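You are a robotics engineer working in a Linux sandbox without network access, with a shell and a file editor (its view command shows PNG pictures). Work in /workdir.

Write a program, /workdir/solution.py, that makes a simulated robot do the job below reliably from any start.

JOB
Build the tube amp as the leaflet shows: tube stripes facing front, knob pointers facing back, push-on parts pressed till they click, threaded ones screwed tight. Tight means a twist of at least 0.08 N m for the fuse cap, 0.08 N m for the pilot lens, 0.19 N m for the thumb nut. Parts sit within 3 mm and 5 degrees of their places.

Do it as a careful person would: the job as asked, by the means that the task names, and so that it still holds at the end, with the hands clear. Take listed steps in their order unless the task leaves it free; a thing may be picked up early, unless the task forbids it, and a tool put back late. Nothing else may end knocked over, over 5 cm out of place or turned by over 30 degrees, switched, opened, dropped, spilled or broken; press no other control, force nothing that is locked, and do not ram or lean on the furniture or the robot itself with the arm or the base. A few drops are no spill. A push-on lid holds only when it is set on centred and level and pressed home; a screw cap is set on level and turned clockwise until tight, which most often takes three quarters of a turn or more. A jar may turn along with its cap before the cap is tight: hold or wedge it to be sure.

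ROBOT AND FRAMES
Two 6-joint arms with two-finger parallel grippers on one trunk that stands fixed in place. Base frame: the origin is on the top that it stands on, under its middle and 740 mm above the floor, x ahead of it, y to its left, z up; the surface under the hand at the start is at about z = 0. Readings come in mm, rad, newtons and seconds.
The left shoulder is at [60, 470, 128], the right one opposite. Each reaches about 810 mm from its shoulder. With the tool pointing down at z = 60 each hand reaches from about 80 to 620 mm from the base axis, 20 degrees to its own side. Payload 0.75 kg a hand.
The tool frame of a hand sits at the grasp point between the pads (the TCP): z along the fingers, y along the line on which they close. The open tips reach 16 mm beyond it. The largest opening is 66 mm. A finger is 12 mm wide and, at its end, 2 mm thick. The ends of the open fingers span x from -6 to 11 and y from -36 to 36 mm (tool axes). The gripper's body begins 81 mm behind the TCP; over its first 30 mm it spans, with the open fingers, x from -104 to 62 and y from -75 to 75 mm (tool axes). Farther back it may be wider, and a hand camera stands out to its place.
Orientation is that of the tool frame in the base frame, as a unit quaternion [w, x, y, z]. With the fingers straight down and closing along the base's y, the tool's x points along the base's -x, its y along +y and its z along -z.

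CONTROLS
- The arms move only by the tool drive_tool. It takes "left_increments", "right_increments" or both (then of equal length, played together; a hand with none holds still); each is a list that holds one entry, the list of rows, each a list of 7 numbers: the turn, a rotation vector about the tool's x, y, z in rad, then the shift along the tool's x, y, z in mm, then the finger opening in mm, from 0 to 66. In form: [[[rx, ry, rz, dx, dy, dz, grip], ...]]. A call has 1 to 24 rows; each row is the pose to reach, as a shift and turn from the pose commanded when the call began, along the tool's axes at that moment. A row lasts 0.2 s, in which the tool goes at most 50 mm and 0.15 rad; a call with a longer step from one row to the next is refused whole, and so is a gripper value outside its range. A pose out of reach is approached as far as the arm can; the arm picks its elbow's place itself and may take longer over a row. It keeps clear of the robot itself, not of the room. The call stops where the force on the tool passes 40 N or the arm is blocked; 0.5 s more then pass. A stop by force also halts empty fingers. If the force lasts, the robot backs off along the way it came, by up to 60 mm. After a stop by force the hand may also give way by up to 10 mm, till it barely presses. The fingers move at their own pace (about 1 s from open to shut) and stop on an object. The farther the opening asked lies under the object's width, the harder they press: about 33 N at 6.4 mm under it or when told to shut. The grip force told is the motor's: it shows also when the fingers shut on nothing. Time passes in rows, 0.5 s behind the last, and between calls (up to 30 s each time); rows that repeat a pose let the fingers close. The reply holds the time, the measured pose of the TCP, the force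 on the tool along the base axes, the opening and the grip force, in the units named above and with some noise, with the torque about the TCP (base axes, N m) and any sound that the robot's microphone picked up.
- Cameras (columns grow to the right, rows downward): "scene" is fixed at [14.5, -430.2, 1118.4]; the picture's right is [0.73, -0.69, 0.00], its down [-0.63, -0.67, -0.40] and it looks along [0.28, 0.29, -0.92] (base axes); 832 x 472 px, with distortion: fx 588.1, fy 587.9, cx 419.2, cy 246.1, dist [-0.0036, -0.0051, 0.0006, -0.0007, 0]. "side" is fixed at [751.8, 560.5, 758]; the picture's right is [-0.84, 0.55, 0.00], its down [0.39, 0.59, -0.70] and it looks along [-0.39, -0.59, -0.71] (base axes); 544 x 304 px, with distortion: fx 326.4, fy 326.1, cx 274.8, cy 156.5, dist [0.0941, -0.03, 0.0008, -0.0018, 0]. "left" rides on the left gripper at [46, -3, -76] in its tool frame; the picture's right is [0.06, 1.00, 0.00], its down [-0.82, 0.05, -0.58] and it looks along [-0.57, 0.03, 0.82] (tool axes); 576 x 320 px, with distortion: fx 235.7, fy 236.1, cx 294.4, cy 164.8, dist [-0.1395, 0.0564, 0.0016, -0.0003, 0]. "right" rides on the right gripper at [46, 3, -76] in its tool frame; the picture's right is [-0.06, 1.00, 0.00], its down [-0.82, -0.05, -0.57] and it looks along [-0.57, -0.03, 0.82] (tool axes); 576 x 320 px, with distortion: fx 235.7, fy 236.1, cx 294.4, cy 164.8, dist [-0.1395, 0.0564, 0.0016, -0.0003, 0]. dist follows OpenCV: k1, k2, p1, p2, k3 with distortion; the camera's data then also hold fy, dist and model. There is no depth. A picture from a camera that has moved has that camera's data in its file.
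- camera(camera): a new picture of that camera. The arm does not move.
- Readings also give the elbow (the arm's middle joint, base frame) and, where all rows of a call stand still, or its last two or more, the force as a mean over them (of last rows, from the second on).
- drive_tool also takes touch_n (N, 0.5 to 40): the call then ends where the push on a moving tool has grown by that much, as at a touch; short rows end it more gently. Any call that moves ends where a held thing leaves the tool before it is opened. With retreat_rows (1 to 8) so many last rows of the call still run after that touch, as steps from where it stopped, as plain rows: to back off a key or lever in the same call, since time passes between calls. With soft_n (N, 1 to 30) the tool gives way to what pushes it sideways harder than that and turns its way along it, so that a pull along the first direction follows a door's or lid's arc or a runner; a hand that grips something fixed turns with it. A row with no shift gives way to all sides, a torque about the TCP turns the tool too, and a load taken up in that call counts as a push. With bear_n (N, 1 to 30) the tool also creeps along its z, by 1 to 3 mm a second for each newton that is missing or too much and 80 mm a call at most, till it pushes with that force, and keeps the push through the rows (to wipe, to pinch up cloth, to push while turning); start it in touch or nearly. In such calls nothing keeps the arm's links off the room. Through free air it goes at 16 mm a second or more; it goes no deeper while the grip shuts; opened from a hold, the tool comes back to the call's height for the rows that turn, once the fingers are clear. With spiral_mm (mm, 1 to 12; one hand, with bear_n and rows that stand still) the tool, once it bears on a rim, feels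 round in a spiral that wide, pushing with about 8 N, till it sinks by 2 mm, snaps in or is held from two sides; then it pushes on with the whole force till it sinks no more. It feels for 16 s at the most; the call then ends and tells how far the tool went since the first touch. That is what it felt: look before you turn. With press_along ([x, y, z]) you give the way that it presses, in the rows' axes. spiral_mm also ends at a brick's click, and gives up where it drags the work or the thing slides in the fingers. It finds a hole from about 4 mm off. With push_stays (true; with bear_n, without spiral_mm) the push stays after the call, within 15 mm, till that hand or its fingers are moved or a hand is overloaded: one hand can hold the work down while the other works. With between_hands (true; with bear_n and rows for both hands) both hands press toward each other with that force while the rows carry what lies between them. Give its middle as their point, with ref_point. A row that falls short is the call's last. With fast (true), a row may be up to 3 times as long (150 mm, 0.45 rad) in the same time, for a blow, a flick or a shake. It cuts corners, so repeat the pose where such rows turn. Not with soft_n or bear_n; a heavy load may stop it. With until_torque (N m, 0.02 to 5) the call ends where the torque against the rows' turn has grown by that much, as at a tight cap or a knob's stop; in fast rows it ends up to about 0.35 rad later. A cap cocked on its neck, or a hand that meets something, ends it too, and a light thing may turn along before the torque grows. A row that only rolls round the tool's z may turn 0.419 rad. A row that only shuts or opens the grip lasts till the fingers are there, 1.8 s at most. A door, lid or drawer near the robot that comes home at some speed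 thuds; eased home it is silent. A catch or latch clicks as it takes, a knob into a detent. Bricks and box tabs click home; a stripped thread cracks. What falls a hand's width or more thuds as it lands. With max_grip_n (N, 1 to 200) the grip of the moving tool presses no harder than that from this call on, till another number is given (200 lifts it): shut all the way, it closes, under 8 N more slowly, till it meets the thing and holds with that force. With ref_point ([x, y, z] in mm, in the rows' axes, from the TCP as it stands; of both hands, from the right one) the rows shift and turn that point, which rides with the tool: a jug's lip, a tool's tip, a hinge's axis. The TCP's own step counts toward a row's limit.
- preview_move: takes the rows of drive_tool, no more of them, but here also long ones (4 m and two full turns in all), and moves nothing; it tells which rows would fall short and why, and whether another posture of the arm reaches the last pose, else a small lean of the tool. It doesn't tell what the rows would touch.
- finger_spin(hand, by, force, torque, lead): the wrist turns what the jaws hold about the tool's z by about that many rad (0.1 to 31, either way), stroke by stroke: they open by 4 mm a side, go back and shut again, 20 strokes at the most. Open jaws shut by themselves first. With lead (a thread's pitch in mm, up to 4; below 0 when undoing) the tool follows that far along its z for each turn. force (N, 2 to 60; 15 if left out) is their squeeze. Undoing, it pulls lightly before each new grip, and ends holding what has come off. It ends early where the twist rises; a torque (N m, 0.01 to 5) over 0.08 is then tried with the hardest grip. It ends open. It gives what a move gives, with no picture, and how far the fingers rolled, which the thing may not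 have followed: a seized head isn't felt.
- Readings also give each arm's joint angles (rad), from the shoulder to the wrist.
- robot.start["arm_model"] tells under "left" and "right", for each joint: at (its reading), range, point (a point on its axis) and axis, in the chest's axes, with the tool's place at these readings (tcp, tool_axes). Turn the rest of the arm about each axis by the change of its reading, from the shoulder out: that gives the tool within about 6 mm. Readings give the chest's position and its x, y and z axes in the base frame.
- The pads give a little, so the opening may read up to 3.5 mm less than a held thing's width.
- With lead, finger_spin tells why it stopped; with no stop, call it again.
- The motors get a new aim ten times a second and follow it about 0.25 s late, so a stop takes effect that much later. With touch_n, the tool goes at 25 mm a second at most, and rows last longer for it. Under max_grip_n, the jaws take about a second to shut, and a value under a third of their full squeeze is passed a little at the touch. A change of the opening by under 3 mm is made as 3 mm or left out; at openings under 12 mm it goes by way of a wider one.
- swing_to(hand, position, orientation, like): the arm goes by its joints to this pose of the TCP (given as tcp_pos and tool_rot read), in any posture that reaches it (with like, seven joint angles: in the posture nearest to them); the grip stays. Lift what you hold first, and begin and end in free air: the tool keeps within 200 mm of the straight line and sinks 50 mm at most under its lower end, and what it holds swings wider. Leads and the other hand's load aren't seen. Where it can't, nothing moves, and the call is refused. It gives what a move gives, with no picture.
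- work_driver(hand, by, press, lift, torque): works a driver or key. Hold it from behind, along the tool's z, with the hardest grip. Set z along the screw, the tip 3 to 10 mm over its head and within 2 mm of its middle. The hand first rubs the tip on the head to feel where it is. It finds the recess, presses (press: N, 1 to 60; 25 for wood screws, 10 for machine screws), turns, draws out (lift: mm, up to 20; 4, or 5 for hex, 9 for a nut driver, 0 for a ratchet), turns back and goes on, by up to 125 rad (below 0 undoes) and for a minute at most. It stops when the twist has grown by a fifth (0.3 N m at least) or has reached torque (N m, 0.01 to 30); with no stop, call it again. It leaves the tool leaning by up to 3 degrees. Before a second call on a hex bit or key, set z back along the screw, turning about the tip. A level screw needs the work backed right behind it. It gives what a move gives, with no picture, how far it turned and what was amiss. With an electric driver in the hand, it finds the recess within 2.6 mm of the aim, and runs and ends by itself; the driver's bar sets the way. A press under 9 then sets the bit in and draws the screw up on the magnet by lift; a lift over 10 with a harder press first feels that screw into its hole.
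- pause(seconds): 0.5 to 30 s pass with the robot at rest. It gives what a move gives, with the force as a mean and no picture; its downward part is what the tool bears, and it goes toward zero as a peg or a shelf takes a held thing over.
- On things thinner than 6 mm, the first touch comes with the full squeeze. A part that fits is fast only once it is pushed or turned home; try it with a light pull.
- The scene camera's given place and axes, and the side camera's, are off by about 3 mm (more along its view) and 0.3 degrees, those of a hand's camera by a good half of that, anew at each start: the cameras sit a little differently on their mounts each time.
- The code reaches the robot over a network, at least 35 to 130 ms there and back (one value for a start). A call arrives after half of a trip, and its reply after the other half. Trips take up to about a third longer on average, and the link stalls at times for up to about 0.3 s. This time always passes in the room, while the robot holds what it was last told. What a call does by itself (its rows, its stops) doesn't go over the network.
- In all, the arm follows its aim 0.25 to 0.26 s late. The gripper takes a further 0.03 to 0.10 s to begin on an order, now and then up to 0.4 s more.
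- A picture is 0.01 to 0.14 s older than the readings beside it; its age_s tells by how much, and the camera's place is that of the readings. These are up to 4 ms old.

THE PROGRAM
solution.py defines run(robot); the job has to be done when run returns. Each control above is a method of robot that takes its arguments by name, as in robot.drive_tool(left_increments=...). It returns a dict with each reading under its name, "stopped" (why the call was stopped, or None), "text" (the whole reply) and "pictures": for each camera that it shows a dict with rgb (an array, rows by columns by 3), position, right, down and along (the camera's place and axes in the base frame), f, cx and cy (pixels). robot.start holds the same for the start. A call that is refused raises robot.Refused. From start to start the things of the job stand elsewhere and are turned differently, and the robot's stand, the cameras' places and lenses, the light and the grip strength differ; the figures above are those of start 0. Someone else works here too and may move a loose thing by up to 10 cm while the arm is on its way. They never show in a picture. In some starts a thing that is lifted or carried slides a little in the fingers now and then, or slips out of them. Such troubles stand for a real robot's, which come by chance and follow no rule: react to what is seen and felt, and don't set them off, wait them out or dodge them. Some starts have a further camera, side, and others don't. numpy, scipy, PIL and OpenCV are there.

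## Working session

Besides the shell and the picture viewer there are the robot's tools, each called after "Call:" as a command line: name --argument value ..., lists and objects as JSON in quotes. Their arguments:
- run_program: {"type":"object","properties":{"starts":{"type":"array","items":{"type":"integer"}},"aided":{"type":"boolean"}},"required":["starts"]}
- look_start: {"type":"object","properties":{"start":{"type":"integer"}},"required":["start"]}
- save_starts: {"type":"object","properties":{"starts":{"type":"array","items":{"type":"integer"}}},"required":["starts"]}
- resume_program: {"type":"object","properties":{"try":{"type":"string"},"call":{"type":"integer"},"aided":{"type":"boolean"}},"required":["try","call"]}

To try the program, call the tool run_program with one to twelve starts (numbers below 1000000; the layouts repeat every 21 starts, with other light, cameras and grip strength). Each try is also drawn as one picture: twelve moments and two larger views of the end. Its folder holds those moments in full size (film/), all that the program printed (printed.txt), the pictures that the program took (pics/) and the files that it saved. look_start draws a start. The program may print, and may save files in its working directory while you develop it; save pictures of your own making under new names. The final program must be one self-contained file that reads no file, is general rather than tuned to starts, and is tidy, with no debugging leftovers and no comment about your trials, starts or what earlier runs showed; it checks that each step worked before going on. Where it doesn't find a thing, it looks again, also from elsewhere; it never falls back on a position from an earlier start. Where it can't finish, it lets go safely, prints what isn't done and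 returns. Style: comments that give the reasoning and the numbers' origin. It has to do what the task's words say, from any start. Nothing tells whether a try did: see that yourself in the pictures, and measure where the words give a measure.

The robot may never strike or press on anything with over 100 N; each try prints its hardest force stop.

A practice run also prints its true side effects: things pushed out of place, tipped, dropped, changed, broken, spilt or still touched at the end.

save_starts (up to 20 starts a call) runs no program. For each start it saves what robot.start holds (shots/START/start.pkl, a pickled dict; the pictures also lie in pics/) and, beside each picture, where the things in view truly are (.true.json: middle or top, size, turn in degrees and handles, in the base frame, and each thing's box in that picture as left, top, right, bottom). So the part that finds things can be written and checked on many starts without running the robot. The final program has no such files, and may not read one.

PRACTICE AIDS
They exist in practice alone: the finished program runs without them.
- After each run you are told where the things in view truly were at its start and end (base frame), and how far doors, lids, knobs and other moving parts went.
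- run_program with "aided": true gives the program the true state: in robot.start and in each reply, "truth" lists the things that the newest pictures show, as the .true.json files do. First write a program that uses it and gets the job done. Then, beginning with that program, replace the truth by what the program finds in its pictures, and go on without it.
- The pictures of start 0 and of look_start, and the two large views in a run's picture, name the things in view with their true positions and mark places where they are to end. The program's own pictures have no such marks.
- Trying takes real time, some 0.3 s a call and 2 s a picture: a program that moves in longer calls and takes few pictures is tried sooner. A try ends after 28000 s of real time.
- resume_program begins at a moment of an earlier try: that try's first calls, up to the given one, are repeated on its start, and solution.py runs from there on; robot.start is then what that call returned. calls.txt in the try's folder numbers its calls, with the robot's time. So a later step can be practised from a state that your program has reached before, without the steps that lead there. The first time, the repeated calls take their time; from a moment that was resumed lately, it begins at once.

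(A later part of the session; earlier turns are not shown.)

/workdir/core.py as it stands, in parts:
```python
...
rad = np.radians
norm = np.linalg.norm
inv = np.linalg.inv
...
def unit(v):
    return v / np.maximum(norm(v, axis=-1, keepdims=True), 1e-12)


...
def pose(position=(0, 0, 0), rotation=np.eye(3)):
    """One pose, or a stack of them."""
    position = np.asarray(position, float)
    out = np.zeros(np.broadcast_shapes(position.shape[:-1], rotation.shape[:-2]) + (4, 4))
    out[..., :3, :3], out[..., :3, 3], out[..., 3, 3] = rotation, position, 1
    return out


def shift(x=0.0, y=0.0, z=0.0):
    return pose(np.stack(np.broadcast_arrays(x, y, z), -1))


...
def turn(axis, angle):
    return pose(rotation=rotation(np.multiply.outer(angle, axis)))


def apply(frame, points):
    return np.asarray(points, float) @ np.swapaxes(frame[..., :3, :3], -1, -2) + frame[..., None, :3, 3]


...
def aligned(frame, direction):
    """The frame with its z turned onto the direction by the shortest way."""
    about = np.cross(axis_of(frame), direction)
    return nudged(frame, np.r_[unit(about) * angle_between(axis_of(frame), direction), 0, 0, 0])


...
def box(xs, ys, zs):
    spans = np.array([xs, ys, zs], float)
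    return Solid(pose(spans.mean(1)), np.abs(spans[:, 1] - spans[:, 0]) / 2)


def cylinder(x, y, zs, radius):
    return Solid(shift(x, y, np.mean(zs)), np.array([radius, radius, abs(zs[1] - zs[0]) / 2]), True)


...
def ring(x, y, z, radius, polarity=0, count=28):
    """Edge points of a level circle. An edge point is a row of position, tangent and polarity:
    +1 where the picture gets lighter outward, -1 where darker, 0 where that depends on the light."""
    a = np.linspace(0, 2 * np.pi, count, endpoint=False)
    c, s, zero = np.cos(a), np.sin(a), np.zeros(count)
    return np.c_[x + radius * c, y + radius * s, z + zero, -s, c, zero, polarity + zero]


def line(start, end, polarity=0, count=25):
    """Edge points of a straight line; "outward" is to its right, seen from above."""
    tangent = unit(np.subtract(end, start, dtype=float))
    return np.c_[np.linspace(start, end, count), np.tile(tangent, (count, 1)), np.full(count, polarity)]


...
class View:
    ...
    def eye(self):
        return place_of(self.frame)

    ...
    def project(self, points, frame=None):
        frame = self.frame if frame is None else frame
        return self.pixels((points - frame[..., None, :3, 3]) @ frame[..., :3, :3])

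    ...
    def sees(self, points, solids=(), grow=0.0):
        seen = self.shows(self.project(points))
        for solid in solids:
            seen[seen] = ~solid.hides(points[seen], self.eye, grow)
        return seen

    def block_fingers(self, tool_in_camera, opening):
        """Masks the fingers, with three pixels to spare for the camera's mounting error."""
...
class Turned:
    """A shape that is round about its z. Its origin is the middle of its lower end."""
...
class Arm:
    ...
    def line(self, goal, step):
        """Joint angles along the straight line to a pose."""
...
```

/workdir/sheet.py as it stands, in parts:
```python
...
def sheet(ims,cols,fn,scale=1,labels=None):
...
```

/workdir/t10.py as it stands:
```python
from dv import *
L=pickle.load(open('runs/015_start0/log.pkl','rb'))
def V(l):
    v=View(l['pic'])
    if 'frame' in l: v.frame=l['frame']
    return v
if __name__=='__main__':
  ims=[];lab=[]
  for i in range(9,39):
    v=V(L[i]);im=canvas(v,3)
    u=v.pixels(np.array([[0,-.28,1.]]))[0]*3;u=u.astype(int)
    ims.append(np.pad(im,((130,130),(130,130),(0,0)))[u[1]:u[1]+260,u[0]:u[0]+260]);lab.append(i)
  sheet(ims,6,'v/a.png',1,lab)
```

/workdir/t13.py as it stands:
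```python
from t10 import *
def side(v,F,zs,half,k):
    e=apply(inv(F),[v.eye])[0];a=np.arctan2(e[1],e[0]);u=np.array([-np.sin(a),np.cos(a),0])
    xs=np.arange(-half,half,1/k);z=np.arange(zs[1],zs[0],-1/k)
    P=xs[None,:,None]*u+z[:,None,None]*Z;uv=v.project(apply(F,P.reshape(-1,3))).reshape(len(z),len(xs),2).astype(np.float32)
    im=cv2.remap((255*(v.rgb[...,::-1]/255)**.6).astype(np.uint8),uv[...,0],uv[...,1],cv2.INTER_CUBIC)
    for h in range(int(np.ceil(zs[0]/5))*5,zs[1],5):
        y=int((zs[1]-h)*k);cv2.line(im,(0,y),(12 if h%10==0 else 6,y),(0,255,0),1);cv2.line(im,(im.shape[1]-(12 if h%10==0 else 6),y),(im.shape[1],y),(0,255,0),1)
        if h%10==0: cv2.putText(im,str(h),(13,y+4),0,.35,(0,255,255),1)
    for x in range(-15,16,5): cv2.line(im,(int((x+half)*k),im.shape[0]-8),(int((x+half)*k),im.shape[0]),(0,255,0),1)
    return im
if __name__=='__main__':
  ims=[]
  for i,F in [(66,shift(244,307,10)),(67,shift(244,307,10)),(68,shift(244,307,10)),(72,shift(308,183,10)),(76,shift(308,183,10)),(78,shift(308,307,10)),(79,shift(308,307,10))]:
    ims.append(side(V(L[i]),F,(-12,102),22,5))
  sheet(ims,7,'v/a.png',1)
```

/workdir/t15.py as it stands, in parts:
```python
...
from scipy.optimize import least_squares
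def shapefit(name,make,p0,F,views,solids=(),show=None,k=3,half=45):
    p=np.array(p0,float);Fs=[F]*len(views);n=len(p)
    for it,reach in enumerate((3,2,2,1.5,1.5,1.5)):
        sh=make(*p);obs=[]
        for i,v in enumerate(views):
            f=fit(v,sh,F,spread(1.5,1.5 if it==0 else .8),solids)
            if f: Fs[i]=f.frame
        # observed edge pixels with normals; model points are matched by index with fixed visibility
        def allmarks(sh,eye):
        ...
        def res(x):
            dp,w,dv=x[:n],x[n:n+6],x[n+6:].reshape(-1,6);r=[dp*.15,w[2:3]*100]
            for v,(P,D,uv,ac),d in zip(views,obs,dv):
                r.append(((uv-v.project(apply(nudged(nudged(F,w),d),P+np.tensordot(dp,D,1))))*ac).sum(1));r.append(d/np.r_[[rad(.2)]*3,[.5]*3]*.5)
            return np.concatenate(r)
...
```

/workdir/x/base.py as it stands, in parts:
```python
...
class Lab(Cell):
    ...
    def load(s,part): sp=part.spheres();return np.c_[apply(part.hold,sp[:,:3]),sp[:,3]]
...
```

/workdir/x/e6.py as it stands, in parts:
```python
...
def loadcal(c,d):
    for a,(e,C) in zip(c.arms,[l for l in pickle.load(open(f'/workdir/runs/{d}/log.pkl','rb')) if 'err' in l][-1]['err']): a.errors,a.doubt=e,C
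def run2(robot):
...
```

```bash
cd /workdir
cat > t18.py <<'E'
from t10 import *
def top(v,F,xs,ys,z,k):
    x,y=np.meshgrid(np.arange(*xs,1/k),np.arange(ys[1],ys[0],-1/k));P=np.stack([x,y,z+0*x],-1)
    uv=v.project(apply(F,P.reshape(-1,3))).reshape(*x.shape,2).astype(np.float32)
    im=cv2.remap((255*(v.rgb[...,::-1]/255)**.6).astype(np.uint8),uv[...,0],uv[...,1],cv2.INTER_CUBIC)
    for a in range(int(np.ceil(xs[0]/20))*20,xs[1],20): cv2.line(im,(int((a-xs[0])*k),0),(int((a-xs[0])*k),8),(0,255,0),1);cv2.putText(im,str(a),(int((a-xs[0])*k)-10,20),0,.33,(0,255,255),1)
    for a in range(int(np.ceil(ys[0]/20))*20,ys[1],20): cv2.line(im,(0,int((ys[1]-a)*k)),(8,int((ys[1]-a)*k)),(0,255,0),1);cv2.putText(im,str(a),(10,int((ys[1]-a)*k)+4),0,.33,(0,255,255),1)
    return im
if __name__=='__main__':
  sheet([top(V(L[i]),np.eye(4),(190,500),(-510,-270),8,2.5) for i in (42,43,44,39)],2,'v/a.png',1)
E
python3 t18.py
```

```text
(no output)
```

View /workdir/v/a.png

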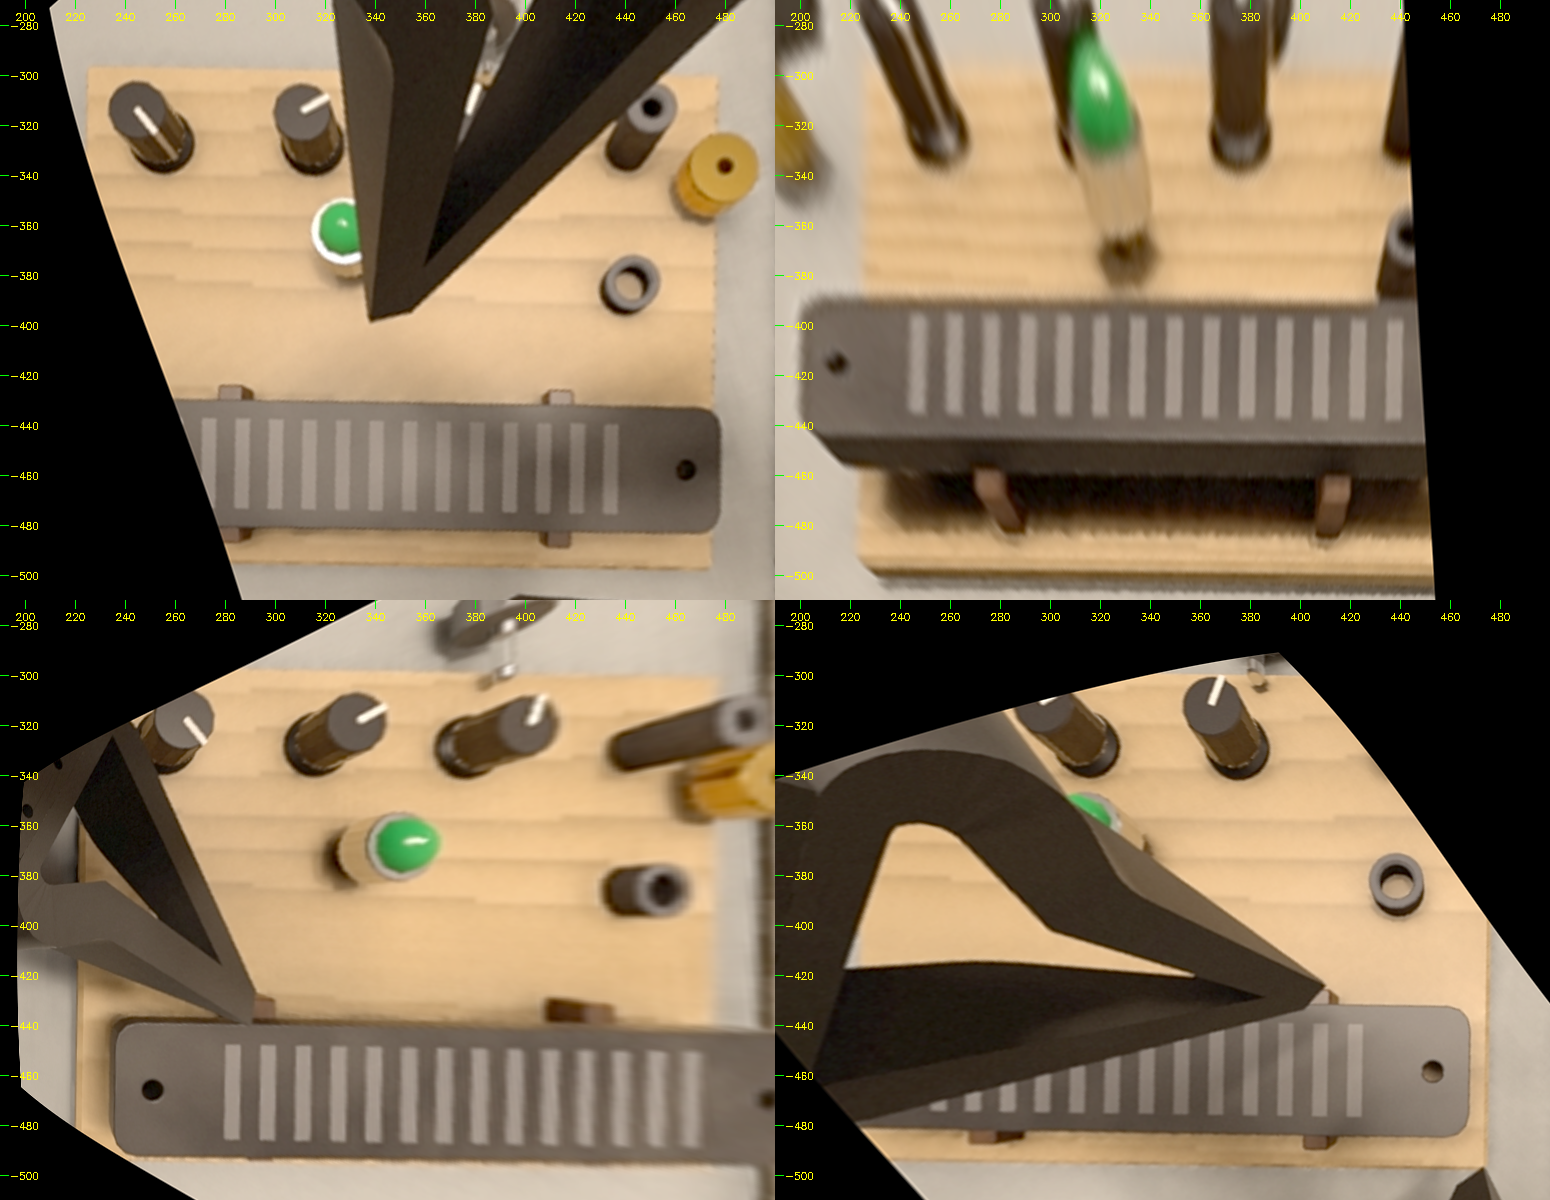

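```bash
cd /workdir && cat > t19.py <<'E'
from t15 import *
class Flat:
    height=8
    def __init__(s,E): s.E=E
    def covers(s,P,e): return np.zeros(len(P),bool)
    def marks(s,eye): return s.E,np.zeros((0,3))
def rect(a,b,z,pol,n=20,cut=6): return np.vstack([line((-a+cut,-b,z),(a-cut,-b,z),pol,n),line((a,-b+cut,z),(a,b-cut,z),pol,n),line((a-cut,b,z),(-a+cut,b,z),pol,n),line((-a,b-cut,z),(-a,-b+cut,z),pol,n)])
def guard(a,b,xh,rh,p,w,l,z):
    E=[rect(a,b,8,0)]+[ring(s*xh,0,8,rh,0,14) for s in(-1,1)]
    for k in range(-6,7): E+=[line((k*p+w,-l+2,z),(k*p+w,l-2,z),-1,4),line((k*p-w,l-2,z),(k*p-w,-l+2,z),-1,4),line((k*p-1,-l,z),(k*p+1,-l,z),-1,2),line((k*p+1,l,z),(k*p-1,l,z),-1,2)]
    return Flat(np.vstack(E))
def rboard(a,b,x1,y1,z1,r1,h1,x2,y2,z2,r2,h2): return Flat(np.vstack([rect(a,b,8,0,30),ring(x1,y1,z1,r1),ring(x1,y1,z1,h1,0,14),ring(x2,y2,z2,r2),ring(x2,y2,z2,h2)]))
def lboard(a,b): return Flat(rect(a,b,8,0,30))
if __name__=='__main__':
    I=[];B=[]
    def add(r): I.extend(r[0][:3]);B.extend(r[1][:3])
    def VS(ix):
        out=[]
        for i in ix: v=V(L[i]);v.block_fingers(inv(L[i]['frame'])@L[i]['tool'],66);out.append(v)
        return out
    add(shapefit('guard',guard,[118,23,104,3.5,12,2.5,16,8],shift(349.5,-457,20)@turn(Z,rad(-.7)),VS([39,42,44,40,41]),k=1,half=250))
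    add(shapefit('rboard',rboard,[126,100,89,68,30,8,3.5,88,14,16,10,6.5],shift(349,-397.5,0)@turn(Z,rad(-.7)),VS([42,44,39,15,16,17,18,19,20,9,10]),[box((232,468),(-481,-434),(20,28))],k=1,half=250))
    add(shapefit('lboard',lboard,[126,100],shift(338,246,0),VS([65,70,71,77,83,89,95,100]),k=1,half=250))
    sheet([i[90:410] for i in I],3,'v/a.png',1,B)
E
python3 t19.py
```

```text
guard [118.2  23.  104.2   3.5  12.    2.6  16.1   8.5] at [ 354.5  -456.84   19.85] axis [-0.  0.  1.]
rboard [127.4  99.8  90.   67.8  32.3   8.9   3.7  90.   11.9  18.1  10.4   6.4] at [ 349.11 -396.69   -1.93] axis [ 0. -0.  1.]
lboard [126.6  98.8] at [340.42 245.44  -0.88] axis [-0. -0.  1.]
```

View /workdir/v/a.png

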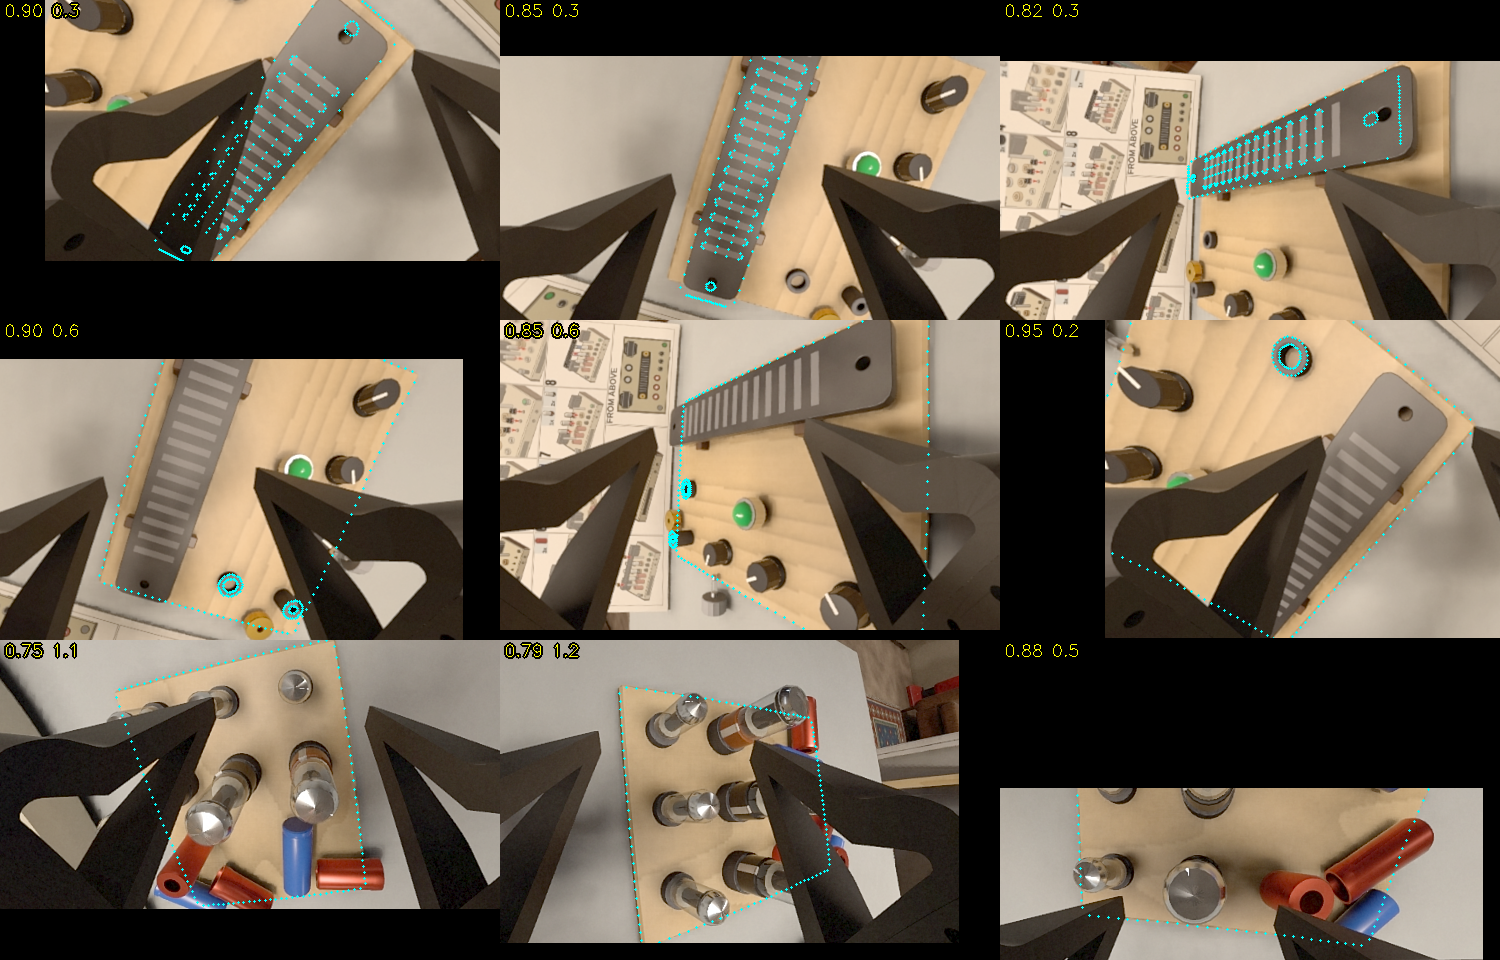

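```bash
cd /workdir
cat > t20.py <<'E'
from t13 import *
def unroll(v,F,r,zs,a0,k=6):
    a=rad(a0)+np.arange(-60,60,1/k*3.58)*np.pi/180;z=np.arange(zs[1],zs[0],-1/k)
    P=np.stack(np.broadcast_arrays(r*np.cos(a)[None],r*np.sin(a)[None],z[:,None]),-1);uv=v.project(apply(F,P.reshape(-1,3))).reshape(len(z),len(a),2).astype(np.float32)
    im=cv2.remap((255*(v.rgb[...,::-1]/255)**.6).astype(np.uint8),uv[...,0],uv[...,1],cv2.INTER_CUBIC)
    for h in range(0,zs[1],5): y=int((zs[1]-h)*k);cv2.line(im,(0,y),(8,y),(0,255,0),1);cv2.putText(im,str(h),(9,y+4),0,.35,(0,255,255),1)
    for x in range(-30,31,10): xx=int(len(a)/2+x*k/3.58);cv2.line(im,(xx,0),(xx,14 if x==0 else 7),(0,255,0),1)
    return im
ims=[];lab=[]
for i in range(65,101):
    v=V(L[i])
    for F in(shift(307.7,184.05,9.7)@turn(Z,rad(-125)),shift(307.6,308.07,9.7)@turn(Z,rad(-75)),shift(307.7,246.05,9.7)@turn(Z,rad(-65))):
        e=apply(inv(F),[v.eye])[0]-[0,-16,22]
        if unit(e)[1]<-.6 and norm(e)<200 and v.sees(apply(F,[[0,-16,22]]))[0] and abs(e[0])<.8*abs(e[1]): ims.append(unroll(v,F,16.3,(0,45),-90));lab.append(i)
sheet(ims,7,'v/a.png',1,lab)
# held big tubes, other logs
for d in('011_start4','013_start4','014_start4'):
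    print(d,[(i,l['tag']) for i,l in enumerate(pickle.load(open(f'runs/{d}/log.pkl','rb'))) if 'power' in l['tag'] or 'rect' in l['tag']])
E
python3 t20.py
```

```text
011_start4 []
013_start4 []
014_start4 [(45, 'pre power tube'), (46, 'held power tube'), (48, 'hover power tube'), (49, 'near power tube'), (53, 'after power tube'), (59, 'pre power tube'), (60, 'held power tube')]
```

View /workdir/v/a.png

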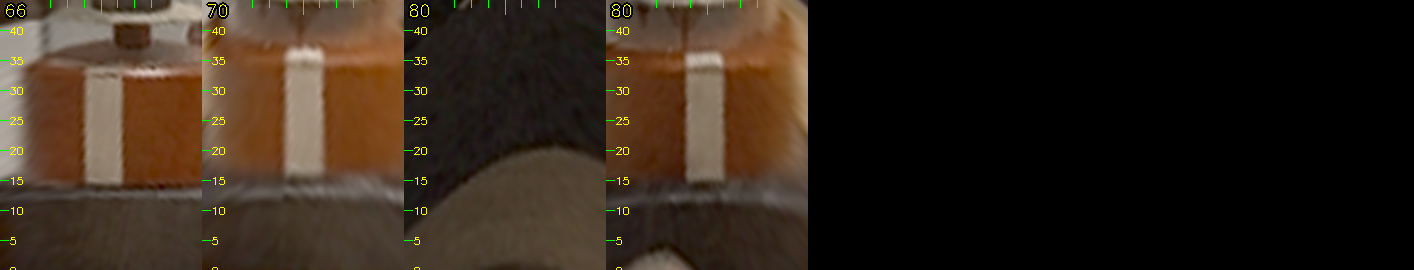

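```bash
cd /workdir && sed -i 's/w\[2:3\]\*100\]/(place_of(F)[2:]+w[5:6]-z0)*pin]/; s/show=None,k=3,half=45):/show=None,k=3,half=45,pin=30):\n    z0=F[2,3]/' t15.py && cat > t21.py <<'E'
from t16 import *
from t19 import guard as g0,Flat,rect
def big(zb,rb,rg,zm,rm,ra,za,rd,z1,r1,z2,r2,h):
    d=[(z1,r1),(z2,r2)];return Turned([(0,4),(14,4),(14,rb),(zb,rb),(zb,8),(zm,8),(zm,rm),(zm+.5,rm),(zm+.5,ra),(za,ra),(za,rd),*d,(h,0)],[(zb,rb),(zm+.5,rm),(zm+.5,ra),(za,rd)],d,(zb,za+2,rg))
def guard(a,b,xh,rh,p,w,l,z):
    E=[rect(a,b,8,0)]+[ring(s*xh,0,8,rh,0,14) for s in(-1,1)]
    for k in np.arange(-6.5,7): E+=[line((k*p+w,-l+2,z),(k*p+w,l-2,z),-1,4),line((k*p-w,l-2,z),(k*p-w,-l+2,z),-1,4),line((k*p-1,-l,z),(k*p+1,-l,z),-1,2),line((k*p+1,l,z),(k*p-1,l,z),-1,2)]
    return Flat(np.vstack(E))
def VS(ix):
    out=[]
    for i in ix: v=V(L[i]);v.block_fingers(inv(L[i]['frame'])@L[i]['tool'],66);out.append(v)
    return out
I=[];B=[]
def add(r,n=6): I.extend(r[0][:n]);B.extend(r[1][:n])
hold=lambda x,y:[cylinder(x,y,(8,23.5),18)]
add(shapefit('power',big,[34,16,14.4,42,13,7.1,80,13.6,84,13,89,9.5,92],shift(307.7,184.05,9.6),VS([72,73,76,83,90]),hold(307.7,184)+[cylinder(371.5,184,(8,70),15)],k=3,half=65),3)
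add(shapefit('rect',big,[34,16,14.4,42,13,7.1,72,13.6,76,13,81,9.5,84],shift(307.6,308.07,9.6),VS([78,79,80,82,70]),hold(307.6,308),k=3,half=65),3)
shapefit('guard',guard,[118,23,104,3.5,12,2.6,16,8.3],shift(348.6,-456.8,20)@turn(Z,rad(-.7)),VS([39,42,44,40,41]))
a=rad(144);best=None
for s in(1,-1):
    d=s*np.array([np.cos(a),np.sin(a),0]);F=aligned(pose(np.array([432,158,21.6])-38*d),d)
    r=shapefit('cap',cap,[14,76,11.5,13],F,VS([95,96,97,98,100]),k=3,half=65)
    print(r[1])
    if s==1: add(r,2)
sheet(I,4,'v/a.png',1,B)
E
python3 t21.py
```

```text
power [34.  15.6 14.2 42.2 13.   7.  79.5 14.1 83.6 13.5 87.7 11.6 93.3] at [307.55 184.44   9.6 ] axis [0. 0. 1.]
rect [34.  15.8 14.3 42.2 12.9  6.9 72.  14.4 76.7 13.4 80.5 11.1 84.7] at [307.2  308.11   9.6 ] axis [0.   0.01 1.  ]
guard [117.4  22.9 104.8   3.6  12.    2.6  16.1   8.6] at [ 348.51 -456.69   20.  ] axis [-0.  0.  1.]
cap [13.7 79.1 11.4 13.7] at [463.44 135.45  21.6 ] axis [-0.8   0.59  0.09]
['0.28 0.2', '0.34 2.1', '0.39 0.7', '0.26 1.3', '0.23 1.0']
cap [14.1 74.5 12.6 13.5] at [396.26 182.82  21.57] axis [ 0.75 -0.66  0.02]
['0.20 2.2', '0.33 2.7', '0.24 0.3', '0.28 3.2', '0.17 0.6']
```

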